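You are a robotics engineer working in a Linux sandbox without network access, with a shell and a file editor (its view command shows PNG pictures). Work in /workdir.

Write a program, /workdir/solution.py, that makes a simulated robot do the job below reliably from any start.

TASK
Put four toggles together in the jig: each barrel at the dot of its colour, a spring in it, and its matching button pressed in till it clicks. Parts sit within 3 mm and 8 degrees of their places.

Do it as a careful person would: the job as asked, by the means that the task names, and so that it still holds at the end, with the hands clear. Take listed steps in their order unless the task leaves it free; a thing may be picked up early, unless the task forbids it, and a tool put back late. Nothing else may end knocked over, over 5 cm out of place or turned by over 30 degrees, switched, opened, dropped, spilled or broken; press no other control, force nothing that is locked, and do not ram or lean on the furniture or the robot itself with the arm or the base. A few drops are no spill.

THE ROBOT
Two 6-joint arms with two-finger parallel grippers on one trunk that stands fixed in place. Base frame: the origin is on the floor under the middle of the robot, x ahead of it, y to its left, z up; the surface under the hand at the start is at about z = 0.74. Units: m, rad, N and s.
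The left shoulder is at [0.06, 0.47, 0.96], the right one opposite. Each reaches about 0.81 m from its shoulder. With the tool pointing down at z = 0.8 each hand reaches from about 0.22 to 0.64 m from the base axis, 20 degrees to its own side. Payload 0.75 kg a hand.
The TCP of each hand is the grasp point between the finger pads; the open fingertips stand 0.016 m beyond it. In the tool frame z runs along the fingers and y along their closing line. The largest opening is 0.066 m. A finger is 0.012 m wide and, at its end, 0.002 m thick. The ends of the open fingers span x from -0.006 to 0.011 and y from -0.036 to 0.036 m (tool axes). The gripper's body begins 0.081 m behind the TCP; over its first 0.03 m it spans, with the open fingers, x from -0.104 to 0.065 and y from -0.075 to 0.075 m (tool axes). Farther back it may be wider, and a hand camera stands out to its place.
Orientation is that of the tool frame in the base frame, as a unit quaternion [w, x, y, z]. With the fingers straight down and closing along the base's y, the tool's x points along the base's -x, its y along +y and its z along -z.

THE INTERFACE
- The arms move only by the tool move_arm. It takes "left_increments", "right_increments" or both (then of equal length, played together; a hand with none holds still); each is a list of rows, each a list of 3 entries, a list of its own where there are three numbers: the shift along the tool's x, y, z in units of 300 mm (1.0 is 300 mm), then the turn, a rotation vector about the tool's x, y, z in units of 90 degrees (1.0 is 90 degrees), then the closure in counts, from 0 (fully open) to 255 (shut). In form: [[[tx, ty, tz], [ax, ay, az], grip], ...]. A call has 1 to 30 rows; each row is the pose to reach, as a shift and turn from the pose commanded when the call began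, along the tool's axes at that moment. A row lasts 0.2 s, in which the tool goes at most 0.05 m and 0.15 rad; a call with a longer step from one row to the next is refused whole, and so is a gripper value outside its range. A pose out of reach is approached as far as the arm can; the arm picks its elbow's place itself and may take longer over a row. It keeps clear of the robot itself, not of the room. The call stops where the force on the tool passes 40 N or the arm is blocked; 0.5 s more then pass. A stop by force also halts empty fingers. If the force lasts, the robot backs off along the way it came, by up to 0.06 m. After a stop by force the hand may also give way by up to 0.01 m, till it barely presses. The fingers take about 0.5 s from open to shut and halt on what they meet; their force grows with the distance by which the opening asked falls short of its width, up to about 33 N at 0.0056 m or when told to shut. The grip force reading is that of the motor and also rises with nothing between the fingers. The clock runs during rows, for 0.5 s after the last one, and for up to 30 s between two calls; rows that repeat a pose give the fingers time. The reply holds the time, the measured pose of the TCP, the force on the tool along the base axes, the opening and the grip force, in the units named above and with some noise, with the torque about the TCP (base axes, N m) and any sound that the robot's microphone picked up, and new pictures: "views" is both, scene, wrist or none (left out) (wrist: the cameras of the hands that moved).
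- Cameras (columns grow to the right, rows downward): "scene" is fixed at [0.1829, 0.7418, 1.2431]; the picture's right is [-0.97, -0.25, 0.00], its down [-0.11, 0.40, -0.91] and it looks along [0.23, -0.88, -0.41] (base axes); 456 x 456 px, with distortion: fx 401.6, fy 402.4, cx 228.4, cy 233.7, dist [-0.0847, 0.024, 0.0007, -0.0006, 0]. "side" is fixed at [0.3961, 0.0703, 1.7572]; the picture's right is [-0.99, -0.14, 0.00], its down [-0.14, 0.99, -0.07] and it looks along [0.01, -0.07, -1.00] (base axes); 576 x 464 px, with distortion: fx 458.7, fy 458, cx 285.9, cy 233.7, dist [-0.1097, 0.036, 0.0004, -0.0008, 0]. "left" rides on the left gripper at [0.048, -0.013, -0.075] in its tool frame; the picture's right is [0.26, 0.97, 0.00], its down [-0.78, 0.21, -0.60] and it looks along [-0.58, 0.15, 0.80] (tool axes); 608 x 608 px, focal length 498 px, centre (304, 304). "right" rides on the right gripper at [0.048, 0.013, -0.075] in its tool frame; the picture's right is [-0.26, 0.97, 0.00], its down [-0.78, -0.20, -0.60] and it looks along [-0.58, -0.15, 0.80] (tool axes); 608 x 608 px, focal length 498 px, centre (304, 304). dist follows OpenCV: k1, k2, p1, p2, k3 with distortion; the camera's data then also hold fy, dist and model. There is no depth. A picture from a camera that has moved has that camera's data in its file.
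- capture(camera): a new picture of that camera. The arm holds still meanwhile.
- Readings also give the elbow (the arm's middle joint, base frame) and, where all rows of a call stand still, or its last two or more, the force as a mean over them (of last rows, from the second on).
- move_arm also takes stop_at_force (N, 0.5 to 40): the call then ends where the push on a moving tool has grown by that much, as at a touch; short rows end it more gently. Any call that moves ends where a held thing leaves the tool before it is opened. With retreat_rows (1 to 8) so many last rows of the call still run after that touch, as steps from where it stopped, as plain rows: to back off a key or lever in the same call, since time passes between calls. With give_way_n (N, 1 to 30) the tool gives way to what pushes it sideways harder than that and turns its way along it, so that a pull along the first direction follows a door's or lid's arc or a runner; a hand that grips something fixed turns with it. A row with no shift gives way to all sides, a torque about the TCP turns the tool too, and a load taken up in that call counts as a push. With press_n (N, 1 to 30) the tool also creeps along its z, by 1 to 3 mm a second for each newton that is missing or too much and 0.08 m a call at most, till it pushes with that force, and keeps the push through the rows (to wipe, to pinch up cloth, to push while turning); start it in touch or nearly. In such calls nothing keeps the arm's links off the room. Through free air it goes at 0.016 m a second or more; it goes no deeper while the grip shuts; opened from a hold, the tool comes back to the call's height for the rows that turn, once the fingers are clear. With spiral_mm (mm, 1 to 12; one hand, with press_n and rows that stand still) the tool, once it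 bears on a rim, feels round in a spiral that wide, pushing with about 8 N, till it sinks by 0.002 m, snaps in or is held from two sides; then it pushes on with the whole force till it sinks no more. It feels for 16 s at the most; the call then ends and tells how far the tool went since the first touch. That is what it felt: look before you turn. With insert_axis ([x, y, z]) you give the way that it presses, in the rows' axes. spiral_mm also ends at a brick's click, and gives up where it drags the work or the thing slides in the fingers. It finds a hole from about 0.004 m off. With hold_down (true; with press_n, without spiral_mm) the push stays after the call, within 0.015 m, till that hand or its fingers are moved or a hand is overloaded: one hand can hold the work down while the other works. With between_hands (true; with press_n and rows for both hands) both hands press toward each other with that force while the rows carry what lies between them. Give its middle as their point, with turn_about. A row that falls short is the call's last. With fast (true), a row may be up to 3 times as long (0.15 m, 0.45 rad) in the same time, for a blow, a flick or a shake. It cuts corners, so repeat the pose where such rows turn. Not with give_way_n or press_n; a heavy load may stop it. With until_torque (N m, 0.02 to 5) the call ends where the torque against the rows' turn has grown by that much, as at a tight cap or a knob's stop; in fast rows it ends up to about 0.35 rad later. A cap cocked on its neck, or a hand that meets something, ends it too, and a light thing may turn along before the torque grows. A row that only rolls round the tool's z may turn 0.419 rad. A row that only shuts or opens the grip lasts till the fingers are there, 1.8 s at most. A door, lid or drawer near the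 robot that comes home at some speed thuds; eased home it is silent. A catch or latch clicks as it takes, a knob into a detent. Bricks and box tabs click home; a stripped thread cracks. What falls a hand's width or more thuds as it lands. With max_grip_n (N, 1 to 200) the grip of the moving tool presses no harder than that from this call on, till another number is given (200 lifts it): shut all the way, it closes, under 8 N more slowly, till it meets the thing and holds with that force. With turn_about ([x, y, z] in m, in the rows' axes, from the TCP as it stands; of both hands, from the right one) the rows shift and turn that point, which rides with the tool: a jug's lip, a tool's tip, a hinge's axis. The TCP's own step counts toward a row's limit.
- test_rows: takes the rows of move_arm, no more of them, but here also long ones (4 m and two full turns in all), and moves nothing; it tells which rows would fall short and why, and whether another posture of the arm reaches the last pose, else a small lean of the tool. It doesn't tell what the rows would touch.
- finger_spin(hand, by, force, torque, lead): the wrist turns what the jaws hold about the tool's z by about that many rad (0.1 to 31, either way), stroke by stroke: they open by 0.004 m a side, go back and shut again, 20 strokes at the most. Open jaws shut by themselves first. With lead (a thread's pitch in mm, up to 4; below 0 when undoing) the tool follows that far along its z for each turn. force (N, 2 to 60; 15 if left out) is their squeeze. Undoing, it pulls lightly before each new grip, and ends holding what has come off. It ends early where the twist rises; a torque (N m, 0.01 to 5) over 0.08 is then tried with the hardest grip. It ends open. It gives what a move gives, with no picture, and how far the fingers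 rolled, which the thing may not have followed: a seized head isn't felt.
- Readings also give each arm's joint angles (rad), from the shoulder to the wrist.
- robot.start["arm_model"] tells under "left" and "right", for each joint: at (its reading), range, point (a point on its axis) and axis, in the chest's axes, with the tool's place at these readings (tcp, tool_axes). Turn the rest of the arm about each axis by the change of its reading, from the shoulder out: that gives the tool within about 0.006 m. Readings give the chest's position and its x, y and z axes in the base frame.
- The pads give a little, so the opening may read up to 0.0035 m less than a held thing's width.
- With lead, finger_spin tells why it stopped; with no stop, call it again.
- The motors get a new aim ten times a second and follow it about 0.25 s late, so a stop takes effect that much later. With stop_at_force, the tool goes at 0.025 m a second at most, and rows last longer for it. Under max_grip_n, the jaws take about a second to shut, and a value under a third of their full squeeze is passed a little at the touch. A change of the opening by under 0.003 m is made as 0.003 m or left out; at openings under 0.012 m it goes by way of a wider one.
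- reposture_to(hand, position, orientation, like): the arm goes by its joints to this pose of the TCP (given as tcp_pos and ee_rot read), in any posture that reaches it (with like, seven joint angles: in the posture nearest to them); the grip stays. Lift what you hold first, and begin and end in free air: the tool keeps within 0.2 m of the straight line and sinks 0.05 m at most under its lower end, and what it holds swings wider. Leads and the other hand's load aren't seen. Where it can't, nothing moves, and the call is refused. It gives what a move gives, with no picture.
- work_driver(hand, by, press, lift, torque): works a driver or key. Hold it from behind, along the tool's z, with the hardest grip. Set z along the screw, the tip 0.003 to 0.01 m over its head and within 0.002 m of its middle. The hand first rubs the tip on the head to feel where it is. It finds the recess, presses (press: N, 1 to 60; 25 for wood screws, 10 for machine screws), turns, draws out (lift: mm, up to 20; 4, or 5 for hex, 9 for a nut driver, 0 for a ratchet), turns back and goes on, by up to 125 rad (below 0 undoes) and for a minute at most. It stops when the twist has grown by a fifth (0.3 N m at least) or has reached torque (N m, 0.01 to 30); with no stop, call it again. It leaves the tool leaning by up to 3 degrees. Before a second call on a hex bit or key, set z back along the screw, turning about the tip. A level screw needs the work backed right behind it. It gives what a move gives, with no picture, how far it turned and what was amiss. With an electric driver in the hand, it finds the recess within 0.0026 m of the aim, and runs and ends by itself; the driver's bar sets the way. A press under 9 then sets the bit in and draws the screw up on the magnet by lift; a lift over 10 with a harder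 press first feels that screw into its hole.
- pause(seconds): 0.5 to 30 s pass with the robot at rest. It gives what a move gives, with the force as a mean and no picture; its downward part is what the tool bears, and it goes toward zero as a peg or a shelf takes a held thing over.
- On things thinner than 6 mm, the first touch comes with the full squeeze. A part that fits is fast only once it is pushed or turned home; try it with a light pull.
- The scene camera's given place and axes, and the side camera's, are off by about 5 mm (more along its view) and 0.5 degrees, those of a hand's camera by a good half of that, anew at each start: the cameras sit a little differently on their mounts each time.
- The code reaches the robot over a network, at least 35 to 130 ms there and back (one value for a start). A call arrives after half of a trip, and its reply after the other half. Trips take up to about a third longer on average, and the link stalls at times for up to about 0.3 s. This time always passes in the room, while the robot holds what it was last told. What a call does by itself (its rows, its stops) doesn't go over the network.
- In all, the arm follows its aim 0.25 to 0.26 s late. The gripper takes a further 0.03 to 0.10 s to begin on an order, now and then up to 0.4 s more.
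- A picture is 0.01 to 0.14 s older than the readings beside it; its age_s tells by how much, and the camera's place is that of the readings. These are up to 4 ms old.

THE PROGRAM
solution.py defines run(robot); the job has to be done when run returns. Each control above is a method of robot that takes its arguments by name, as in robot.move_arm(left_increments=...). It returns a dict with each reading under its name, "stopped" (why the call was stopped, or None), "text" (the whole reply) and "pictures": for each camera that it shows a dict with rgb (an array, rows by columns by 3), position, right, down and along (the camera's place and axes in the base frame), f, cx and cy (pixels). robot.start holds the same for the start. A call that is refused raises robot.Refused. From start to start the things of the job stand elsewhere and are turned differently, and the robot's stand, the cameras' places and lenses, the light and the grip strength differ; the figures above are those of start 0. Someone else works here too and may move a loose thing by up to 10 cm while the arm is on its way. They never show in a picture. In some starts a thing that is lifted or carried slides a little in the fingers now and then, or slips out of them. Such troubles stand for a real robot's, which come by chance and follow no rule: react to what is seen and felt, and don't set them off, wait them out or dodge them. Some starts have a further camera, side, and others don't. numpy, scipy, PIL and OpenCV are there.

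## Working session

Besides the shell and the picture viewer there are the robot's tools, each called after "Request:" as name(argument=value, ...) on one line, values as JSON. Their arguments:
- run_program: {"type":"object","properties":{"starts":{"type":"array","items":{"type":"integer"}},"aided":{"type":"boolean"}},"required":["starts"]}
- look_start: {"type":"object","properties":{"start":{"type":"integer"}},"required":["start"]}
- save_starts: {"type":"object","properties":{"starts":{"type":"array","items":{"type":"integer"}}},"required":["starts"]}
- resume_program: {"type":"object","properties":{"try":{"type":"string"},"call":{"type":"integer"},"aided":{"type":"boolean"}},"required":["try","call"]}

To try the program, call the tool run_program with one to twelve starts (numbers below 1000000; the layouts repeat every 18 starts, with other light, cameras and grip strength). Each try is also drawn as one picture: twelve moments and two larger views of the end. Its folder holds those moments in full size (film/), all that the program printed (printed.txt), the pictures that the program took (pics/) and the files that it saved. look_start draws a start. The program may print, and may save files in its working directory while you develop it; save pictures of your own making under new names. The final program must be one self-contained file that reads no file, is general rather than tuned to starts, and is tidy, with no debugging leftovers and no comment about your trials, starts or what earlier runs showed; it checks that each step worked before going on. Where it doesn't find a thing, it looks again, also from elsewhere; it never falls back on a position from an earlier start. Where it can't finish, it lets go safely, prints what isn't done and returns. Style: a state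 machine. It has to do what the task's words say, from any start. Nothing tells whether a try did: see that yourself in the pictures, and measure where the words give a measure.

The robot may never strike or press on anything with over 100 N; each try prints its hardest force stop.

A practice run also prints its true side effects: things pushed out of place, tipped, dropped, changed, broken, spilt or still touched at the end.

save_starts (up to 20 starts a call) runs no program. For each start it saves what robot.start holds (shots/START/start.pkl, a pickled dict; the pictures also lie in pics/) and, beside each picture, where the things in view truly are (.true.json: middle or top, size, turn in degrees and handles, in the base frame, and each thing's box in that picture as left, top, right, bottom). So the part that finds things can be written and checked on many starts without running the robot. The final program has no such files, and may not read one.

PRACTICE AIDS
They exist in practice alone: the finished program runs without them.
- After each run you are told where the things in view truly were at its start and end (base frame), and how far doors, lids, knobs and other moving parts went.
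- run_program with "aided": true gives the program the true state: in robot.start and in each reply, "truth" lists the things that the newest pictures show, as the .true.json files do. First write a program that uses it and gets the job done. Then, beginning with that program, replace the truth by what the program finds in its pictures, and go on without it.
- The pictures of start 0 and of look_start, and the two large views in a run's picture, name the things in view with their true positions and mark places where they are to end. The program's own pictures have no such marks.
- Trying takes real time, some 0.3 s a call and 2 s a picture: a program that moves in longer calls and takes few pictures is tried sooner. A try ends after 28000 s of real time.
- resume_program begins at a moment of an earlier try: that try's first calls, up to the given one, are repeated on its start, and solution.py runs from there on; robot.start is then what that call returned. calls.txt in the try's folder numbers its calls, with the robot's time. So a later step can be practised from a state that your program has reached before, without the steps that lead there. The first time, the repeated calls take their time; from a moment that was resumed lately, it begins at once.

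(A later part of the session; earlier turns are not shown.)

```bash
cd /workdir && cat src/30_view.py src/40_jig.py
```

```text
# ---------------------------------------------------------------- pictures

WOOD = np.float32([0.3, 0, -0.3])  # the logarithms of the table's colour, less that of its green


def finger_corners(width, depth):
    """The corners of both fingers' sections at some depths behind their tips: finger, corner, depth."""
    depth = np.asarray(depth, float)
    inner, outer, z = width / 2 + 0.1 * depth, width / 2 + 2.86 * MM + 0.41 * depth, 0.96 * MM - depth
    rear, front = -4.67 * MM - 0.36 * depth, 4.88 * MM + 0.21 * depth
    one = np.array([[rear, inner, z], [front, inner, z], [front, outer, z], [rear, outer, z]]).transpose(0, 2, 1)
    return np.array([one, one * [1, -1, 1]])


def segment(start, end, count, trim=0.15):
    """Points along an edge, each followed by the edge's direction."""
    start, end = np.asarray(start, float), np.asarray(end, float)
    share = np.linspace(trim, 1 - trim, count)[:, None]
    return np.c_[start + (end - start) * share, np.tile((end - start) / norm(end - start), (count, 1))]


def polygon(corners, counts, trim=0.15):
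    return np.vstack([segment(start, end, count, trim)
                      for start, end, count in zip(corners, np.roll(corners, -1, 0), itertools.cycle(counts))])


def circle(pose, radius, count):
    angle = np.arange(count) * 2 * np.pi / count
    out = np.c_[np.cos(angle), np.sin(angle), 0 * angle]
    return np.c_[carry(pose, out * radius), np.cross([0, 0, 1], out) @ pose[:3, :3].T]


def sample(image, pixels):
    """An image's values at pixels of any shape; zero outside."""
    flat = np.asarray(pixels, np.float32).reshape(-1, 2)
    padded = np.resize(flat, (len(flat) // 256 + 1, 256, 2))
    values = cv2.remap(image, padded, None, cv2.INTER_LINEAR).reshape((-1,) + image.shape[2:])
    return values[:len(flat)].reshape(np.shape(pixels)[:-1] + image.shape[2:])


def paint(mask, pixels, value=1):
    """Fills the convex hull of some pixels."""
    hull = cv2.convexHull((np.clip(pixels, -4000, 4000) * 8).round().astype(np.int32))
    return cv2.fillConvexPoly(mask, hull, value, shift=3)


def disc(radius):
    return cv2.getStructuringElement(cv2.MORPH_ELLIPSE, (2 * int(radius) + 1,) * 2)


def grow(mask, pixels):
    return cv2.dilate(mask, disc(pixels))


def filled(mask, gap):
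    """A mask with its narrow gaps closed and its holes filled."""
    closed = cv2.morphologyEx(mask, cv2.MORPH_CLOSE, disc(gap))
    return cv2.drawContours(closed, cv2.findContours(closed, cv2.RETR_EXTERNAL, cv2.CHAIN_APPROX_SIMPLE)[0], -1, 1, -1)


def patches(view, mask, height):
    """The middle pixel of each patch of a mask, its place at a height, and its size (square metres, face on)."""
    count, _, stats, middles = cv2.connectedComponentsWithStats(mask)
    camera = view.camera
    for middle, area in zip(middles[1:], stats[1:, 4]):
        if area >= 30:
            spot = view.ground(middle, height)
            depth = (spot - place_of(camera)) @ camera[:3, 2]
            if norm(spot - place_of(camera)) < 0.6:
                yield middle, spot, area * (depth / view.focal) ** 2 / norm(view.rays(middle))


class View:
    """A picture of a hand's camera, with the arm's readings at that moment."""

    def __init__(self, arm):
        picture = arm.reply["pictures"][arm.side]
        self.arm, self.joints, self.width = arm, arm.joints, arm.width
        self.rgb, self.focal = np.asarray(picture["rgb"]), picture["f"]
        self.centre = np.array([picture["cx"], picture["cy"]]) - 0.5

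    @property
    def hand(self):
        return self.arm.hand_at(self.joints)

    @property
    def camera(self):
        return self.hand @ self.arm.mount

    def pixels(self, seen, points):
        """Where the points of a thing show, given its pose as seen from the camera."""
        points = carry(seen, points)
        return points[..., :2] / np.maximum(points[..., 2:], 0.005) * self.focal + self.centre

    def rays(self, pixels):
        slopes = (np.asarray(pixels) - self.centre) / self.focal
        return np.concatenate([slopes, np.ones_like(slopes[..., :1])], -1)

    def ground(self, pixels, height):
        """Where the rays through some pixels come down to a height."""
        camera = self.camera
        rays = self.rays(pixels) @ camera[:3, :3].T
        return place_of(camera) + rays * (height - camera[2, 3]) / np.minimum(rays[..., 2:], -0.01)

    def blank(self):
        return np.zeros(self.rgb.shape[:2], np.uint8)

    @property
    @functools.lru_cache(6)
    def smooth(self):
        return cv2.GaussianBlur(self.rgb.astype(np.float32), (0, 0), 0.8) + 4

    @property
    @functools.lru_cache(1)
    def logs(self):
        return np.log(self.smooth) - self.arm.tint * (self.smooth.max(2, keepdims=True) < 250)

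    @property
    @functools.lru_cache(6)
    def ridges(self):
        """How much each pixel looks like the middle of a thin bright wire."""
        lines = cv2.morphologyEx(np.log(self.smooth.min(2) + 12), cv2.MORPH_TOPHAT, disc(4)).clip(0, 0.5)
        return cv2.GaussianBlur(lines, (0, 0), 1) - 0.7 * cv2.GaussianBlur(lines, (0, 0), 5)

    @functools.lru_cache(32)
    def mask(self, material):
        """The pixels that look like a colour of plastic, like wood, like steel wire, or plain."""
        if material == "plain":
            slopes = (norm(np.roll(self.logs, 1, axis) - np.roll(self.logs, -2, axis)) for axis in (0, 1))
            return (sum(slopes) < 0.25).astype(np.uint8)
        r, g, b = cv2.split(self.logs)
        red, blue, least, most = r - g, b - g, np.minimum(np.minimum(r, g), b), np.maximum(np.maximum(r, g), b)
        if material == "steel":
            ridges = cv2.morphologyEx(np.log(np.exp(least) + 16), cv2.MORPH_TOPHAT, disc(5))
            return ((ridges > 0.15) & (most - least < 0.46)).astype(np.uint8)
        mask = {"red": (red > 0.5) & (red + blue > 0.26) & (blue < 0.3),
                "yellow": (blue < -0.5) & (red < np.minimum(-0.05 - 0.55 * blue, 0.6)) & (red > -0.1),
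                "green": (red < -0.13) & (red + blue < -0.25) & (blue < 0.1),
                "blue": (blue > np.where(most < np.log(80), 0.18, 0.28)) & (blue > red + 0.05),
                "wood": (red > 0.1) & (red < 0.6) & (red - blue > 0.3) & (np.abs(red + blue) < 0.3)}[material]
        return (mask & (most > np.log(20))).astype(np.uint8)

    @functools.lru_cache(16)
    def patch_mask(self, material, gap):
        """A material's pixels with the gaps and holes between them, unless these are of another colour."""
        mask = filled(self.mask(material), gap)
        for colour in set(COLOURS) - {material} if material in COLOURS else ():
            mask &= 1 - self.mask(colour)
        return mask

    @functools.lru_cache(16)
    def past_fingers(self, margin=2):
        """The pixels that the fingers leave free."""
        mask = self.blank()
        for finger in finger_corners(self.width, [0, 65 * MM]):
            paint(mask, self.pixels(inverse(self.arm.mount), finger.reshape(-1, 3)))
        return 1 - grow(mask, margin)

    def normals(self, seen, edges):
        pixels = self.pixels(seen, edges[:, :3])
        along = self.pixels(seen, edges[:, :3] + edges[:, 3:] * 1e-4) - pixels
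        along /= norm(along)[:, None] + 1e-12
        return pixels, along[:, ::-1] * [1, -1]


def tint_of(views):
    """How the colour of the wooden table in some views departs from WOOD."""
    logs = np.log(np.vstack([view.rgb[::8, ::8].reshape(-1, 3) for view in views]).astype(np.float32) + 4)
    departs = logs - logs[:, 1:2] - WOOD
    wooden = departs[(np.abs(departs) < 0.2).all(1) & (logs[:, 1] > np.log(60))]
    return np.median(wooden, 0) if len(wooden) else np.zeros(3, np.float32)


@dataclass
class Sight:
    """A view prepared for fitting: poses go through frame into the camera's, free marks the usable pixels."""
    view: View
    frame: np.ndarray
    free: np.ndarray
    wire: bool = False  # whether thin wires are sought, and not edges

    def find_edges(self, pose, edges, reach):
        """Searches across each of a model's edges for the clearest edge in the picture.

        Gives the model's points, the pixels found, the normals, and how many points were in view.
        """
        pixels, normals = self.view.normals(self.frame @ pose, edges)
        steps = np.arange(-reach - 1, reach + 1.01, 0.5)
        line = pixels[:, None] + steps[:, None] * normals[:, None]
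        sideways = (normals[:, ::-1] * [1.5, -1.5])[:, None]
        image = self.view.ridges if self.wire else self.view.smooth
        profile = sum(sample(image, line + side * sideways) for side in (-1, 0, 1)) / 3
        if self.wire:
            contrast = profile[:, 1:-1]
        else:
            contrast = norm((profile[:, 2:] - profile[:, :-2]) / (profile.mean(1, keepdims=True) + 1))
        best = (contrast * np.exp(-0.6 * (steps[1:-1] / reach) ** 2)).argmax(1).clip(1, len(steps) - 4)
        before, peak, after = (contrast[np.arange(len(best)), best + k] for k in (-1, 0, 1))
        finer = (0.5 * (before - after) / np.minimum(before - 2 * peak + after, -1e-6)).clip(-1, 1)
        found = pixels + normals * (steps[best + 1] + 0.5 * finer)[:, None]
        inside = (np.abs(pixels - self.view.centre) < self.view.centre - reach - 2).all(1)
        shown = inside & (sample(self.free, pixels) > 0)
        used = shown & (peak > (0.04 if self.wire else 0.02)) & (sample(self.free, found) > 0)
        return edges[used, :3], found[used], normals[used], shown.sum()


def fit_edges(sights, model, posed, sigma, reaches, start=None):
    """Lays a model's edges on those of the pictures.

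    model gives the edges that show from a pose; posed turns parameters (zero as expected, sigma their
    spread) into the pose. Gives the pose, the share of the edges in view that were met, and their number.
    """
    x = np.zeros(len(sigma)) if start is None else start
    for reach in reaches:
        matches = [sight.find_edges(posed(x), model(sight.frame @ posed(x)), reach) for sight in sights]
        if sum(len(match[0]) for match in matches) < 8:
            return posed(x), 0.0, 0

        def errors(x):
            pose = posed(x)
            return np.concatenate([((sight.view.pixels(sight.frame @ pose, points) - found) * normals).sum(1) / 0.7
                                   for sight, (points, found, normals, _) in zip(sights, matches)])

        x = robust_solve(errors, x, np.asarray(sigma, float), max(reach / 3, 0.8))
    met = int((np.abs(errors(x)) < 1.3).sum())
    return posed(x), met / sum(match[3] for match in matches), met


# ---------------------------------------------------------------- the jig, and calibration on it

JIG_TOP = TABLE + 18 * MM
POCKET_DEPTH = 10 * MM
POCKETS = np.array([[0, (1.5 - k) * 52 * MM, 0] for k in range(4)])
DOTS = POCKETS + [-26 * MM, 0, 0.8 * MM]
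DOT_RADIUS = 8.93 * MM
JIG_OUTLINE = np.array([[24, 103.8, 0], [-39.5, 103.8, 0], [-39.5, -103.8, 0], [24, -103.8, 0]]) * MM


def jig_edges():
    half = np.array([[10.33, 9.35, 0], [5.15, 14.08, 0], [-5.15, 14.08, 0], [-10.33, 9.35, 0]]) * MM
    return np.vstack([polygon(np.vstack([half, -half]) + pocket, (2, 4, 2, 6), 0.25) for pocket in POCKETS]
                     + [circle(move(*dot), DOT_RADIUS, 24) for dot in DOTS]
                     + [polygon(JIG_OUTLINE, (12, 40), 0.04)])


JIG_EDGES = jig_edges()


def dots_in(view):
    """The colour, pixel and place of each coloured patch that is about as large as a dot."""
    free, lens, dots = view.past_fingers(), place_of(view.camera), []
    for colour in COLOURS:
        for pixel, spot, size in patches(view, view.mask(colour) & free, JIG_TOP):
            if 0.6 < size * norm(lens - spot) / (lens - spot)[2] / (np.pi * DOT_RADIUS ** 2) < 1.5:
                dots.append((colour, pixel, spot))
    return dots


def spot_jig(view):
    """The jig's pose and the colours of its dots, if the view shows all four in their row."""
    dots = dots_in(view)
    for row in itertools.product(*([dot for dot in dots if dot[0] == colour] for colour in COLOURS)):
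        row = sorted(row, key=lambda dot: -dot[2][1])
        spots = np.array([dot[2] for dot in row])
        along = spots[0] - spots[3]
        jig = move(*spots.mean(0)) @ turn("z", np.arctan2(-along[0], along[1])) @ move(*-DOTS.mean(0))
        if norm(carry(jig, DOTS) - spots).max() < 10 * MM:
            order = [dot[0] for dot in row]
            if jig_in(view, jig, order) is not None:
                jig[2, 3] = JIG_TOP
                return jig, order
    return None


def jig_in(view, jig, order):
    """The empty jig's pose in a view's camera, or None."""
    expected = inverse(view.camera) @ jig
    pixels = view.pixels(expected, DOTS)
    dots = [(order.index(colour), pixel) for colour, pixel, _ in dots_in(view)]
    pairs = []
    for slot, pixel in dots:
        slip = pixel - pixels[slot]
        near = {k: other for k, other in dots if norm(other - pixels[k] - slip) < 25}
        if norm(slip) < 130 and len(near) > len(pairs):
            pairs = list(near.items())
    if len(pairs) < 2:
        return None
    slots, seen = (np.array(column) for column in zip(*pairs))
    sigma = np.array([0.02, 0.02, 0.01, 0.05, 0.05, 0.05])

    def posed(x):
        return expected @ pose_of(x)

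    x = robust_solve(lambda x: (view.pixels(posed(x), DOTS[slots]) - seen).ravel() / 2, np.zeros(6), sigma, 100)
    sight = Sight(view, np.eye(4), view.past_fingers(4))
    seen, share, count = fit_edges([sight], lambda _: JIG_EDGES, posed, sigma, (9, 7, 5, 3, 2), x)
    return seen if share > 0.6 and count > 100 else None


def pocket_error(view, free, jig, slot):
    """The small move that takes a pocket from where it is thought to be to where a view shows it."""
    edges, pocket = JIG_EDGES[norm(JIG_EDGES[:, :3] - POCKETS[slot]) < 70 * MM], jig @ move(*POCKETS[slot])
    seen, share, count = fit_edges([Sight(view, inverse(view.camera), free)], lambda _: edges,
                                   lambda x: pocket @ pose_of(x) @ move(*-POCKETS[slot]),
                                   [1 * MM] * 3 + [0.15 * DEG] * 3, (9, 6, 4, 2))
    return seen @ inverse(jig) if share > 0.5 and count > 20 else np.eye(4)


def measure_mount(views):
    """The camera's true seat on the hand, from the edges of the open fingers that all the views share."""
    view, mount = View(views[0].arm), views[0].arm.mount
    view.rgb = np.median([other.rgb for other in views], 0).clip(25, 255)
    edges = []
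    for corners in finger_corners(FULL_OPENING, [0, 22 * MM, 45 * MM]):
        edges += [segment(corners[0, 0], corners[0, 2], 24, 0.05), segment(corners[0, 0], corners[1, 0], 8, 0.12),
                  segment(corners[2, 0], corners[2, 1], 14, 0.05)]
    edges = np.vstack(edges)
    shifts = grid(*[np.arange(-9, 10) * MM] * 3)
    pixels = view.pixels(inverse(mount @ move(*shifts.T)), edges[:, :3])
    across = 4 * view.normals(inverse(mount), edges)[1]
    light = cv2.GaussianBlur(view.logs.max(2), (0, 0), 2)
    best = shifts[np.abs(sample(light, pixels + across) - sample(light, pixels - across)).clip(0, 1).sum(1).argmax()]
    seen, share, _ = fit_edges([Sight(view, np.eye(4), view.blank() + 1)], lambda _: edges,
                               lambda x: inverse(mount @ pose_of(x)), [3 * MM] * 3 + [0.3 * DEG] * 3,
                               (8, 5, 3, 2), np.r_[best, 0, 0, 0])
    return inverse(seen) if share > 0.7 else None


def calibrate(arm, jig, sightings):
    """Sets the arm's joint offsets, base and hand so that the sightings of the jig agree. Gives the misfit."""
    joints = np.array([view.joints for view, _ in sightings])
    spread = np.r_[np.array([3, 0.6, 0.6, 3, 3, 3]) * DEG, 0.03, 0.03, 0.005, [1.5 * MM] * 3, [0.4 * DEG] * 3]

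    def misses(x):
        arm.offsets, arm.base, arm.pinch = x[:6], x[6:9], PINCH @ pose_of(x[9:])
        found = arm.hand_at(joints) @ arm.mount @ np.array([seen for _, seen in sightings])
        return np.array([step_of(pose) for pose in inverse(jig) @ found]) / np.repeat([0.4 * MM, 0.2 * DEG], 3)

    x = least_squares(lambda x: np.r_[misses(x).ravel(), x / spread], np.zeros(15),
                      x_scale=spread, loss="soft_l1", f_scale=2).x
    return 0.4 * MM * np.median(norm(misses(x)[:, :3]))


def jig_between(arms, jigs):
    """The jig's pose that puts both shoulders at their places, given the jig that each arm was calibrated on."""
    left, right = (carry(inverse(jig), arm.shoulder + arm.base) for arm, jig in zip(arms, jigs))
    middle = (arms[0].shoulder + arms[1].shoulder) / 2
    return (move(*middle[:2], JIG_TOP) @ turn("z", np.arctan2(*(left - right)[:2]))
            @ move(*-(left + right)[:2] / 2))


def calibration_postures(arm, jig, count):
    """Postures that look at the jig from well over it and differ as much as possible."""
    yaw, tilt, roll, height, along = grid(range(-20, 101, 15), range(0, 41, 10), (-15, 0, 15),
                                          (0.07, 0.11, 0.15), (-0.03, 0.03)).T
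    targets = carry(jig, np.c_[0 * along - 0.01, along, 0 * along])
    hands = arm.facing(targets, height, pointing(-arm.outward * yaw * DEG, tilt * DEG) @ turn("x", roll * DEG))
    joints = arm.joints_for(hands)
    joints = joints[(arm.strain(joints) < 1) & (carry(inverse(jig) @ hands, HAND_BODY)[..., 0].max(1) < 0.06)]
    chosen = [np.median(joints, 0)]
    for _ in range(count):
        chosen.append(joints[norm(joints[:, None] - chosen).min(1).argmax()])
    return chosen[1:]
```

```bash
cd /workdir && cat src/50_parts.py
```

```text
# ---------------------------------------------------------------- the parts, and finding them

class Shape:
    """Prisms with rounded corners around a part's middle: x is its long way, z its axis.

    Each prism is given in mm by half x, half y, squareness, foot and top. marks are further edges,
    each with the way it faces. A shape that is cut ends in a hole, so that its lowest rim doesn't show.
    """

    def __init__(self, name, prisms, marks=(), cut=False):
        self.name, self.marks, self.cut = name, list(marks), cut
        self.prisms = np.array(prisms, float) * [MM, MM, 1, MM, MM]
        self.half = np.r_[self.prisms[:, :2].max(0), self.prisms[:, 4].max()]
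        angle = np.arange(48) * np.pi / 24
        way = np.c_[np.cos(angle), np.sin(angle)]
        self.rims = []
        for half_x, half_y, power, foot, top in self.prisms:
            flat = way * [half_x, half_y] / (np.abs(way) ** power).sum(1, keepdims=True) ** (1 / power)
            self.rims.append(np.array([np.c_[flat, np.full(48, z)] for z in (foot, top)]))
        self.points = np.reshape(self.rims, (-1, 3))

    @functools.cache
    def without_foot(self, depth):
        """What shows of the shape when it stands that deep in a hole."""
        prisms, level = self.prisms / [MM, MM, 1, MM, MM], self.prisms[:, 3].min() + depth
        prisms[:, 3] = np.maximum(prisms[:, 3], level / MM)
        marks = [(mark[mark[:, 2] > level + MM], face) for mark, face in self.marks]
        return Shape(self.name, prisms, [mark for mark in marks if len(mark[0])], cut=True)

    def silhouette(self, view, seen, mask=None, corner=0):
        mask = view.blank() if mask is None else mask
        for rims in self.rims:
            paint(mask, view.pixels(seen, rims.reshape(-1, 3)) - corner)
        return mask

    def edges(self, seen):
        """The edges that a camera sees of the part."""
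        eye, edges = place_of(inverse(seen)), []
        for foot, top in self.rims:
            along = np.roll(foot, -1, 0) - foot
            facing = np.cross(eye - foot, along)[:, 2] > 0
            for rim, end_shows in ((foot, eye[2] < foot[0, 2]), (top, eye[2] > top[0, 2])):
                if not (self.cut and rim[0, 2] == self.prisms[:, 3].min()):
                    edges.append(np.c_[rim + along / 2, along / norm(along)[:, None]][facing | end_shows])
            edges += [segment(foot[i], top[i], int(norm(top[i] - foot[i]) / 0.002), 0.1)
                      for i in np.flatnonzero(facing != np.roll(facing, 1))]
        edges = np.vstack(edges + [mark for mark, face in self.marks if (eye - mark[0, :3]) @ face > 0.02])
        sight = eye - edges[:, :3]
        probes = edges[:, :3] + np.arange(1, 30, 2)[:, None, None] * MM * sight / norm(sight)[:, None]
        return edges[~self.holds(probes, 0.3 * MM).any(0)]

    def holds(self, points, inset=0.0):
        inside = False
        for half_x, half_y, power, foot, top in self.prisms:
            inside = inside | (((np.abs(points[..., :2] / [half_x - inset, half_y - inset]) ** power).sum(-1) < 1)
                               & (points[..., 2] > foot + inset) & (points[..., 2] < top - inset))
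        return inside

    def resting(self, way, floor):
        """The pose, over the origin, in which the shape rests on a floor when it is turned that way."""
        return move(z=floor - carry(way, self.points)[:, 2].min()) @ way


def cord_holes(half_y, z, radius):
    return [(circle(move(0, side * half_y, z) @ turn("x", np.pi / 2), radius, 16), np.array([0, side, 0]))
            for side in (-1, 1)]


MOUTH = np.array([[9.08, 6.37, 16.9], [-9.08, 6.37, 16.9], [-9.08, -6.37, 16.9], [9.08, -6.37, 16.9]]) * MM
CORD_HOLE_HEIGHT, CORD_HOLE_RADIUS = 9.25 * MM, 4.4 * MM
BARREL = Shape("barrel", [(12.88, 9.42, 3.66, -16.9, 16.9)], [(polygon(MOUTH, (8, 6)), np.array([0, 0, 1]))]
               + cord_holes(9.42 * MM, CORD_HOLE_HEIGHT, CORD_HOLE_RADIUS))
BUTTON_HEAD = (11.1, 7.5, 3.96, 5.7, 13.6)
BUTTON = Shape("button", [BUTTON_HEAD, (8.45, 5.9, 30, -13.8, 5.7)], cord_holes(5.9 * MM, -3.15 * MM, 4.4 * MM))
SPRING = Shape("spring", [(5.35, 5.35, 2, -8.5, 8.5)])
TOGGLES = [Shape("toggle", [np.add(BUTTON_HEAD, [0, 0, 0, lift, lift]), (8.45, 5.9, 30, 0, 5.7 + lift),
                            (12.88, 9.42, 3.66, -24.5, 0)],
                 cord_holes(9.42 * MM, CORD_HOLE_HEIGHT - 17 * MM, CORD_HOLE_RADIUS), cut=True)
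           for lift in (0, 3, 6, 9)]  # a barrel with its button, clicked home or still standing high
HOLDER_FLOOR = TABLE + 5 * MM
HOLDER_HIDES = {BARREL: 0, SPRING: 2 * MM, BUTTON: 4.5 * MM}
POCKET_HIDES = POCKET_DEPTH - 0.5 * MM


@dataclass(eq=False)
class Part:
    shape: Shape
    material: str
    pose: np.ndarray
    sunk: float = 0.0  # how much of its foot a hole hides
    score: float = 0.0
    sure: bool = True  # whether it is known which way round it lies

    def __str__(self):
        return self.shape.name if self.shape is SPRING else f"{self.material} {self.shape.name}"

    @property
    def place(self):
        return place_of(self.pose)

    @property
    def shown(self):
        return self.shape.without_foot(self.sunk) if self.sunk else self.shape

    @property
    def upright(self):
        return self.pose[2, 2] > 0.95

    def moved(self, place=None, rotation=(0, 0, 0)):
        """A copy at another place, or turned about its middle."""
        place = self.place if place is None else place
        return replace(self, pose=pose_of(np.r_[place, rotation]) @ move(*-self.place) @ self.pose)

    def mask(self, view):
        """The pixels of a view that are of its material; the gaps between a spring's coils count too."""
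        distance = norm(self.place - place_of(view.camera))
        return view.patch_mask(self.material, round(1.3 * MM * view.focal / distance) + 1 if self.shape is SPRING else 1)


def standing(shape):
    """The ways in which a part stands upright."""
    return list(turn("z", np.arange(0, 1 if shape is SPRING else 180, 15) * DEG))


def lying(shape):
    """The ways in which a part lies on its side."""
    tip = (83 if shape is BUTTON else 90) * DEG
    return [turn("z", yaw * DEG) @ turn(axis, tip) for axis in ("x" if shape is SPRING else "xy")
            for yaw in range(0, 180 if shape is SPRING else 360, 15)]


def overlap(view, shape, seen, mask, free, reach):
    """Slides a part's silhouette over a mask. Gives the best shift in pixels, and how well the two then agree."""
    pixels = view.pixels(seen, shape.points)
    band = max(3, int(np.ptp(pixels, axis=0).min() / 6))
    corner = np.floor(pixels.min(0)).astype(int) - band
    size = np.ceil(pixels.max(0)).astype(int) + band - corner
    if size.max() > 500 or (corner > mask.shape[::-1]).any() or (corner + size < 0).any():
        return np.zeros(2), 0.0
    inner = shape.silhouette(view, seen, np.zeros(size[::-1], np.uint8), corner)
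    outer = grow(inner, band)
    crop = np.float32([[1, 0, reach - corner[0]], [0, 1, reach - corner[1]]])
    mask, free = (np.float32(cv2.warpAffine(image, crop, (size + 2 * reach).tolist(), flags=cv2.INTER_NEAREST))
                  for image in (mask, free))
    both, unhidden, around = (cv2.matchTemplate(image, np.float32(kernel), cv2.TM_CCORR) for image, kernel
                              in ((mask * free, inner), (free, inner), (mask * free, outer - inner)))
    _, best, _, where = cv2.minMaxLoc(both / (0.8 * unhidden + 0.2 * inner.sum() + around + 1))
    return np.array(where, float) - reach, best


def coil():
    """Points along a spring's wire, each followed by its direction. The end turns lie closer than the others."""
    turns = np.linspace(-3.5, 3.5, 141)
    z = np.interp(turns, [-3.5, -2.42, 2.42, 3.5], [-8.1, -6.83, 6.83, 8.1])
    points = np.c_[4.95 * np.cos(2 * np.pi * turns), 4.95 * np.sin(2 * np.pi * turns), z] * MM
    along = np.gradient(points, axis=0)
    return np.c_[points, along / norm(along)[:, None]]


COIL = coil()
PHASES = turn("z", np.arange(0, 360, 24) * DEG)


def light_on(sights, poses, wire):
    """For each pose of a spring and each phase of its coil, how much wire the pictures show along it."""
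    points = carry(PHASES, wire[:, :3]).reshape(-1, 3)
    light = 0
    for sight in sights:
        ridges = sight.view.ridges * sight.free
        light += np.vstack([sample(ridges, sight.view.pixels(sight.frame @ batch, points))
                            .reshape(len(batch), len(PHASES), -1).mean(2)
                            for batch in np.array_split(poses, len(poses) // 300 + 1)])
    return light / len(sights)


def wind(sights, poses, sunk):
    """Of a spring's poses, the one whose coil lies best on the wire in the pictures; and that coil."""
    wire = COIL[COIL[:, 2] > sunk - SPRING.half[2]]
    pose, phase = divmod(light_on(sights, poses, wire).argmax(), len(PHASES))
    return poses[pose], np.c_[carry(PHASES[phase], wire[:, :3]), carry(PHASES[phase], wire[:, 3:])]


def refine(looks, part, rise=0.15 * MM, lean=0.1 * DEG):
    """Fits a part's edges in some looks (views with their free pixels). Its height and lean give as much as told."""
    sights = [Sight(view, inverse(view.camera), free, part.shape is SPRING) for view, free in looks]
    model, reaches, yaw, pose = part.shown.edges, (5, 4, 3, 2), 10 * DEG, part.pose
    if part.shape is SPRING:
        if norm(place_of(sights[0].frame @ pose)) > 0.2:
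            return part
        pose, wire = wind(sights, move(*grid(*[np.arange(-3.5, 3.6, 0.5) * MM] * 2).T) @ pose, part.sunk)
        model, reaches, yaw = lambda _: wire, (2, 2), 1e-4 if part.upright else 4 * DEG
    spot, way = move(*place_of(pose)), move(*-place_of(pose)) @ pose
    pose, share, _ = fit_edges(sights, model, lambda x: spot @ pose_of(x) @ way,
                               [5 * MM, 5 * MM, rise, lean, lean, yaw], reaches)
    agreement = np.mean([overlap(sight.view, part.shown, sight.frame @ pose, part.mask(sight.view), sight.free, 1)[1]
                         for sight in sights])
    return replace(part, pose=pose, score=(agreement + 2 * share) / 2.4 if part.shape is SPRING
                   else agreement * (0.6 + 0.4 * share))


def locate(view, free, guesses, reach, keep=1):
    """The best fit in one view of a part that rests as one of the guesses does, and within reach of it."""
    frame, slid = inverse(view.camera), []
    for part in guesses:
        for pixels in (int(reach * view.focal / norm(part.place - place_of(view.camera))), 6):
            shift, agreement = overlap(view, part.shown, frame @ part.pose, part.mask(view), free, pixels)
            part = part.moved(view.ground(view.pixels(frame, part.place) + shift, part.place[2]))
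            if norm(shift) < 6:
                break
        slid.append(replace(part, score=agreement))
    fits = [refine([(view, free)], part) for part in best_first(slid)[:keep] if part.score > 0.4]
    return best_first(fits + [replace(guesses[0], score=0.0)])[0]


def best_first(parts):
    return sorted(parts, key=lambda part: -part.score)


def slide_in_all(looks, part, reach):
    """Slides a part's silhouette in several looks, and puts the part where their lines of sight meet."""
    weights, pulls, agreements = np.eye(3) * 0.01, part.place * 0.01, []
    for view, free in looks:
        camera = view.camera
        seen = inverse(camera) @ part.pose
        shift, agreement = overlap(view, part.shown, seen, part.mask(view), free, reach)
        ray = camera[:3, :3] @ view.rays(view.pixels(seen, np.zeros(3)) + shift)
        across = (np.eye(3) - np.outer(ray, ray) / (ray @ ray)) * agreement
        weights, pulls = weights + across, pulls + across @ place_of(camera)
        agreements.append(agreement)
    return replace(part.moved(np.linalg.solve(weights, pulls)), score=np.mean(agreements))


def locate_freely(looks, part):
    """The best fit in several looks of a part that may lie, lean or stand in any way near a first guess."""
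    part = slide_in_all(looks, slide_in_all(looks, replace(part, sunk=0.0), 70), 20)
    rolls = (0,) if part.shape is SPRING else (0, 45, 90, 135)
    tips = (0, 30, 60, 90) if part.shape is SPRING else (0, 30, 60, 90, 135, 180)
    ways = [turn("z", yaw * DEG) @ turn("x", tip * DEG) @ turn("z", roll * DEG)
            for tip in tips for yaw in (range(0, 360, 24) if tip % 180 else (0, 22)) for roll in rolls]
    fits = []
    for fit in best_first(slide_in_all(looks, replace(part, pose=move(*part.place) @ way), 8) for way in ways)[:6]:
        for angle in np.array([12, 12, 6, 6, 3]) * DEG:
            fit = best_first(slide_in_all(looks, fit.moved(rotation=rotation), 4)
                             for rotation in np.vstack([np.zeros(3), np.eye(3) * angle, np.eye(3) * -angle]))[0]
        fits += [fit, replace(fit, pose=fit.pose @ turn("x", np.pi))][:2 if part.shape is BARREL else 1]
    best = best_first(refine(looks, fit, 2 * MM, 4 * DEG) for fit in fits)[0]
    return replace(best, pose=best.pose @ turn("x", np.pi)) if part.shape is SPRING and best.pose[2, 2] < 0 else best


def identify(looks, part):
    """The best fit in several looks of a part near a first guess: in any pose, or standing on or in something."""
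    free_fit, shape = locate_freely(looks, part), part.shape
    levels = [(TABLE, 0.0), (JIG_TOP, 0.0), (JIG_TOP - POCKET_DEPTH, POCKET_HIDES), (HOLDER_FLOOR, HOLDER_HIDES[shape])]
    fits = [replace(free_fit, score=free_fit.score - 0.02)]
    for floor, sunk in levels:
        guesses = [replace(part, pose=move(*free_fit.place[:2]) @ shape.resting(way, floor), sunk=sunk)
                   for way in standing(shape)]
        fits.append(refine(looks, locate(*looks[1], guesses, 10 * MM)))
    return best_first(fits)[0]


def parts_in(view, free, materials, fallen, plausible):
    """The parts of some materials that a view seems to show, at places that are plausible."""
    found = []
    for material in materials:
        shapes, least, most = ([SPRING], 50, 280) if material == "steel" else ([BARREL, BUTTON], 150, 1800)
        mask = Part(shapes[0], material, move(*view.ground(view.centre - [0, 150], TABLE))).mask(view)
        for pixel, spot, size in patches(view, mask & free, TABLE + 15 * MM):
            span = np.sqrt(size) * view.focal / norm(spot - place_of(view.camera))
            around = circle(move(*pixel), 1.1 * span + 3, 24)[:, :2]
            on_wood = sample(view.mask("wood") & free, around).sum() > 0.3 * sample(free, around).sum()
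            if least < size / MM ** 2 < most and plausible(spot, on_wood):
                fits = []
                for shape in shapes:
                    floor = TABLE if shape is BARREL else HOLDER_FLOOR
                    guesses = [Part(shape, material, shape.resting(way, floor), HOLDER_HIDES[shape])
                               for way in standing(shape)]
                    guesses += [Part(shape, material, shape.resting(way, TABLE), sure=False)
                                for way in lying(shape) if fallen]
                    guesses = [part.moved(view.ground(pixel, part.place[2])) for part in guesses]
                    fits.append(locate(view, free, guesses, 3 * MM, keep=3 if fallen else 2))
                found.append(best_first(fits)[0])
    return [part for part in found if part.score > 0.5]


def alike_near(part, others, distance):
    return [other for other in others if other.material == part.material and norm(other.place - part.place) < distance]


def merge(found):
    """Joins the sightings of the same thing. What was seen well and often scores highest."""
    merged = []
    for part in best_first(found):
        same = alike_near(part, merged, 18 * MM)
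        if not same:
            merged.append(part)
        elif same[0].shape is part.shape:
            same[0].score += 0.1 * (part.score - 0.5)
    return merged


def contrast_on(sight, poses, shape):
    """For each of some poses that differ little, how well the picture's contrast follows a shape's edges."""
    view, seen = sight.view, sight.frame @ poses
    edges = shape.edges(seen[len(seen) // 2])
    pixels, across = view.pixels(seen, edges[:, :3]), 1.5 * view.normals(seen[len(seen) // 2], edges)[1]
    one, other = sample(view.smooth, pixels + across), sample(view.smooth, pixels - across)
    return np.minimum(norm((one - other) / (one + other + 2)), 0.12).mean(1)


def in_fingers(view, part, held):
    """A held part's pose in the hand, sought near the one known so far; None if it isn't seen there.

    Between the pads it can slide any way, and swing about their closing line.
    """
    sight, shape = Sight(view, inverse(view.arm.mount), view.blank() + 1), part.shape
    away = (place_of(held) - place_of(view.arm.mount)) * [1, 0, 1]
    away /= norm(away)
    ways = np.c_[np.cross([0, 1, 0], away), away] * MM

    def slid(slides):
        """Poses for slides across and along the line of sight (mm), each with a swing (degrees)."""
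        return move(*ways @ slides[:, :2].T) @ turn("y", slides[:, 2] * DEG) @ held

    def doubt(slides):
        return np.minimum(norm(slides[:, :2]), 3) + 0.3 * np.minimum(np.abs(slides[:, 2]), 8)

    swings = range(-24, 25, 4)
    slides = grid(swings, np.arange(-7, 7.1, 0.5), np.arange(-7.5, 7.6, 1.5))[:, [1, 2, 0]]
    if shape is SPRING:
        merits = light_on([sight], slid(slides), COIL[::2]).max(1) - 0.002 * doubt(slides)
        slides = (slides[np.argsort(-merits)[:6], None] + grid(*np.outer([0.25, 0.6, 2], (-1, 0, 1)))).reshape(-1, 3)
        merits = light_on([sight], slid(slides), COIL).max(1) - 0.002 * doubt(slides)
        return slid(slides)[merits.argmax()] if merits.max() > 0.055 else None
    merits = np.hstack([contrast_on(sight, poses, shape) for poses in np.split(slid(slides), len(swings))])
    guess = slid(slides)[np.argmax(merits - 0.001 * doubt(slides))]
    pose, share, _ = fit_edges([sight], shape.edges, lambda x: pose_of(x) @ guess,
                               [MM, 0.5 * MM, MM, DEG, 3 * DEG, DEG], (4, 3, 2))
    return pose if share > 0.45 else None


def rim_share(view, free, barrel):
    """How much of a barrel's top face a view shows in the barrel's own colour."""
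    rim = BARREL.rims[0][1] * [0.87, 0.85, 1]
    pixels = view.pixels(inverse(view.camera) @ barrel.pose, rim)
    shown = sample(free, pixels) > 0
    return (sample(view.mask(barrel.material), pixels)[shown] > 0).mean() if shown.any() else 0.0


def into_barrel(eye):
    """Points of a seated spring that can be seen from eye through its barrel's openings (barrel's frame)."""
    points = np.vstack([circle(move(z=z * MM), 4.8 * MM, 24)[:, :3] for z in (2, 0.5, -1, -2.5, -4)])
    sight = eye - points
    probes = points + np.arange(1, 32)[:, None, None] * MM * sight / norm(sight)[:, None]
    hollow = ((np.abs(probes[..., :2]) < MOUTH[0, :2] - MM).all(-1)
              | (np.hypot(probes[..., 0], probes[..., 2] - CORD_HOLE_HEIGHT) < CORD_HOLE_RADIUS - MM))
    return points[~(BARREL.holds(probes) & ~hollow).any(0)]


def steel_share(view, pose, points):
    """The share of colourless, shining pixels at some points of a thing."""
    spots = view.blank()
    for pixel in view.pixels(inverse(view.camera) @ pose, points):
        cv2.circle(spots, pixel.round().astype(int).tolist(), 2, 1, -1)
    logs = view.logs[(spots & view.past_fingers()) > 0]
    return ((np.ptp(logs, axis=1) < 0.55) & (logs.min(1) > np.log(45))).sum() / max(len(logs), 50)
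```

```bash
cd /workdir && cat src/60_plan.py
```

```text
# ---------------------------------------------------------------- where things are, and how to move them

SEAT_HEIGHT = {BARREL: 7 * MM, SPRING: 1 * MM, BUTTON: 24 * MM}  # a seated part's middle over the jig's top
ENTRY_DEPTH = {BARREL: POCKET_DEPTH, SPRING: 31.5 * MM, BUTTON: 14 * MM}  # from touching the rim to being seated
SPRING_DROP = 23.5 * MM  # a spring is let go this far over its seat, with its lower half in the barrel
FINGER_ROOM = 14 * MM  # how much wider than a part the fingers open
CLUTTER = TABLE + 15 * MM  # flat things of no concern reach this high


@dataclass
class Grasp:
    """The hand's pose in a part's frame, how wide the part is there, and how little the grasp is liked."""
    hand: np.ndarray
    width: float
    cost: float


def grasps_of(*holds):
    """Each hold is the fingers' closing way, their height on the part, its width and a cost; any lean goes."""
    leans = [*range(-50, 51, 5), -110, -90, -70, 70, 90, 110, -135, 135]
    return [Grasp(move(z=height * MM) @ pointing(yaw * DEG, lean * DEG), width * MM,
                  cost + min(((lean - 18) / 28) ** 2, 1.5 + abs(lean - 18) / 70))
            for yaw, height, width, cost in holds for lean in leans]


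GRASPS = {BARREL: grasps_of((90, 9, 26, 0), (0, 1.5, 19.1, 0.5)),
          BUTTON: grasps_of((90, 10, 23, 0), (0, 10, 15.7, 0.5)),
          SPRING: grasps_of((0, 4.5, 10.7, 0))}
HALF_TURNS, ALL_TURNS = turn("z", np.array([0, np.pi])), turn("z", np.arange(24) * 15 * DEG)
SYMMETRIES = {BARREL: HALF_TURNS, BUTTON: HALF_TURNS, SPRING: np.vstack([ALL_TURNS, ALL_TURNS @ turn("x", np.pi)])}


@dataclass
class Step:
    """One carry: which arm takes the part at which pose, how it holds it, and where it puts it."""
    cost: float
    arm: Arm
    grasp: Grasp
    start: np.ndarray
    goal: np.ndarray
    final: bool = False  # whether the goal is the part's place, and not a rest on the table


def cheapest(steps):
    return sorted((step for step in steps if np.isfinite(step.cost)), key=lambda step: step.cost)[:12]


def standoff(arm, hand):
    """A pose over a grasp from which the camera sees the whole part."""
    lens = place_of(arm.mount)
    return move(z=16 * MM) @ hand @ move(*lens / norm(lens) * 40 * MM)


def lookout(arm, hand):
    """A pose beside and over a place of release from which the camera sees past the held part."""
    lens = place_of(arm.mount)
    inward = np.sign(((arm.shoulder - place_of(hand)) * hand[..., :3, 1]).sum(-1))
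    return move(z=10 * MM) @ hand @ move(*lens / norm(lens) * 25 * MM) @ move(y=inward * 24 * MM)


class Scene:
    """The jig, the parts that are seated in it and those that are still loose."""

    def __init__(self, jig, order):
        self.jig, self.order = jig, order
        self.card = 45 * MM
        self.loose, self.seated, self.views = [], {}, []

    def material(self, shape, slot):
        return "steel" if shape is SPRING else self.order[slot]

    def seat(self, shape, slot):
        """The pose of a part in its place. Springs and buttons go by their barrel as it stands."""
        if shape is BARREL:
            return self.jig @ move(*POCKETS[slot]) @ move(z=SEAT_HEIGHT[BARREL]) @ turn("z", np.pi / 2)
        return self.seated[BARREL, slot].pose @ move(z=SEAT_HEIGHT[shape] - SEAT_HEIGHT[BARREL])

    def on_jig(self, spot, margin=5 * MM):
        x, y, _ = carry(inverse(self.jig), spot)
        back, side, front = JIG_OUTLINE[0, 0], JIG_OUTLINE[0, 1] + 25 * MM, JIG_OUTLINE[1, 0]
        return front - margin < x < back + margin and abs(y) < side + margin

    def free_in(self, view, part=None, own=(), dots=True):
        """The pixels in which neither the fingers, the dots nor other known parts hide a part or look like it."""
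        frame, hidden = inverse(view.camera), view.blank()
        for dot in DOTS if dots else []:
            paint(hidden, view.pixels(frame @ self.jig, circle(move(*dot), DOT_RADIUS + MM, 16)[:, :3]))
        others = [other for other in self.seated.values() if other.shape is not SPRING]
        if part:
            hidden &= 1 - part.shown.silhouette(view, frame @ part.pose)
            others = [other for other in others + self.loose if other is not part and other not in own and (
                other.material == part.material or (frame @ other.pose)[2, 3] < (frame @ part.pose)[2, 3])]
        for other in others:
            if (frame @ other.pose)[2, 3] > 0.03:
                other.shown.silhouette(view, frame @ other.pose, hidden)
        return view.past_fingers() & (1 - grow(hidden, 3))

    def find_card(self):
        """Finds how far behind the jig the bare table ends, where the instruction card stands."""
        depths = np.arange(45, 200, 5) * MM
        points = carry(self.jig, grid(depths, np.linspace(-0.1, 0.1, 21), [TABLE - JIG_TOP]))
        wood = seen = 0
        for view in self.views:
            pixels, free = view.pixels(inverse(view.camera), points), view.past_fingers()
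            wood = wood + sample(view.mask("wood") & free, pixels).reshape(len(depths), -1).sum(1)
            seen = seen + sample(free, pixels).reshape(len(depths), -1).sum(1)
        self.card = depths[np.argmin(np.r_[(wood > 0.6 * seen)[:-1], False])]

    def boxes(self, without):
        """The pose and half size of everything that a hand has to keep off."""
        middle, half = JIG_OUTLINE.mean(0), np.ptp(JIG_OUTLINE, axis=0) / 2
        card = self.jig @ move(self.card, 0, TABLE - JIG_TOP) @ turn("y", 25 * DEG) @ move(0.05, 0, 0.15)
        return ([(self.jig @ move(*middle[:2], -0.02), np.r_[half[:2], 0.02]), (card, np.array([0.05, 0.25, 0.17]))]
                + [(part.pose, part.shape.half) for part in self.loose + list(self.seated.values())
                   if part not in without])

    def room(self, hands, opening, without=(), load=None, floor=TABLE):
        """For each pose of a hand, the least gap between it or its load and anything else."""
        fingers = finger_corners(opening, np.array([0, 6, 13, 21, 30, 42, 58, 75]) * MM).reshape(-1, 3)
        low = fingers if load is None else np.vstack([fingers, load])
        points = carry(hands, np.vstack([low, HAND_BODY]))
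        gaps = points[..., 2] - np.r_[np.full(len(low), floor), np.full(len(HAND_BODY), max(floor, CLUTTER))]
        for pose, half in self.boxes(without):
            beyond = np.abs(carry(inverse(pose), points)) - half
            gaps = np.minimum(gaps, np.maximum(np.maximum(beyond[..., 0], beyond[..., 1]), beyond[..., 2]))
        return gaps.min(-1)

    def hand_costs(self, arm, hands, width, without):
        """How hard it is for an arm to take or leave a part with its hand at some poses."""
        costs = np.where(hands[:, 2, 2] < -0.55, arm.strain(arm.joints_for(hands)), np.inf)
        for other in (move(z=30 * MM) @ hands, standoff(arm, hands), lookout(arm, hands)):
            costs = costs + 0.1 * arm.strain(arm.joints_for(other))
        fine = np.isfinite(costs)
        if fine.any():
            gap = np.minimum(self.room(hands[fine], width + FINGER_ROOM, without),
                             self.room(standoff(arm, hands[fine]), width + FINGER_ROOM, without) - 4 * MM)
            wrist = place_of(hands[fine] @ move(z=-WRIST_TO_TCP))
            costs[fine] += (np.where(gap > 0.5 * MM, np.maximum(0, 1 - gap / (7 * MM)) * 2, np.inf)
                            + np.maximum(0, 0.24 - wrist[:, 0]) * 10)
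        return costs

    def best_turns(self, arm, shape, grasp, poses, without):
        """For each pose of a part, the one of its like poses that is easiest with a grasp, and what that costs."""
        alike = np.array(poses)[:, None] @ SYMMETRIES[shape]
        costs = self.hand_costs(arm, alike.reshape(-1, 4, 4) @ grasp.hand, grasp.width, without)
        costs = costs.reshape(alike.shape[:2])
        if shape is SPRING:
            over_barrel = alike[..., 2, 3] > JIG_TOP + SPRING_DROP
            costs += 0.8 * np.abs(alike[..., :3, 0] @ self.jig[:3, 0]) * over_barrel
        return alike[np.arange(len(alike)), costs.argmin(1)], costs.min(1)

    def steps(self, arms, shape, starts, goals, without):
        """Each possible carry from a start to a goal, with the numbers of the two."""
        for arm, grasp in itertools.product(arms if starts and goals else [], GRASPS[shape]):
            firsts, taking = self.best_turns(arm, shape, grasp, starts, without)
            if np.isfinite(taking).any():
                lasts, leaving = self.best_turns(arm, shape, grasp, goals, without)
                for i, j in np.argwhere(np.isfinite(taking[:, None] + leaving)):
                    yield i, j, Step(taking[i] + leaving[j] + grasp.cost, arm, grasp, firsts[i], lasts[j])

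    def bare(self, spot):
        """Whether most of the views that show a spot show bare table around it."""
        around = np.vstack([circle(move(*spot), radius * MM, int(4 * radius)) for radius in np.arange(1, 30, 1.5)])
        verdicts = []
        for view in self.views:
            pixels = view.pixels(inverse(view.camera), around[:, :3])
            pixels = pixels[sample(view.past_fingers(6), pixels) > 0]
            if len(pixels) > 0.6 * len(around) and norm(spot - place_of(view.camera)) < 0.5:
                wood, plain = (sample(view.mask(material), pixels).mean() for material in ("wood", "plain"))
                verdicts.append(wood > 0.96 and plain > 0.98)
        return sum(verdicts) > 0.5 * len(verdicts)

    def rests(self, part, ways):
        """Poses on free spots of the table in which a part can wait for a new grasp."""
        spots = grid(np.arange(0.3, 0.53, 0.02), np.arange(-0.24, 0.21, 0.02), [TABLE])
        taken, chosen = [other.place for other in self.loose if other is not part], []
        for spot in sorted(spots, key=lambda spot: norm(spot[:2] - [0.36, 0])):
            apart = all(norm((other - spot)[:2]) > 45 * MM for other in taken + chosen)
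            if len(chosen) < 4 and apart and not self.on_jig(spot, 35 * MM) and self.bare(spot):
                chosen.append(spot)
        return [move(*spot[:2]) @ part.shape.resting(way, TABLE) for spot in chosen for way in ways]

    def best_rest(self, arm, part, held, width):
        """Where an arm can leave a part, as it sits in the fingers: standing if it can, else lying."""
        for ways in (standing(part.shape), lying(part.shape)):
            rests = self.rests(part, ways)
            if rests:
                poses, costs = self.best_turns(arm, part.shape, Grasp(inverse(held), width, 0), rests, [part])
                if np.isfinite(costs).any():
                    return poses[costs.argmin()]
        raise Interrupted("there is no place to set the part down")

    def onward_costs(self, arms, shape, rests, goal, without):
        costs = np.full(len(rests), np.inf)
        for i, _, step in self.steps(arms, shape, rests, [goal], without):
            costs[i] = min(costs[i], step.cost)
        return costs

    def routes(self, arms, part, goal, without):
        """First carries that bring a part towards its goal, best first: straight there, or to a rest on the table."""
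        shape = part.shape
        direct = cheapest(replace(step, final=True) for *_, step in self.steps(arms, shape, [part.pose], [goal], without))
        yield from (step for step in direct if step.cost < 2.5)
        rests = self.rests(part, standing(shape))
        onward = self.onward_costs(arms, shape, rests, goal, without) + 1
        yield from cheapest(direct + [replace(step, cost=step.cost + onward[j])
                                      for _, j, step in self.steps(arms, shape, [part.pose], rests, without)])
        if not part.upright:
            sides = self.rests(part, lying(shape)[::2])
            onward = self.onward_costs(arms, shape, sides, rests[0], without) if rests else []
            yield from cheapest(replace(step, cost=step.cost + onward[j])
                                for _, j, step in self.steps(arms, shape, [part.pose], sides, without))
```

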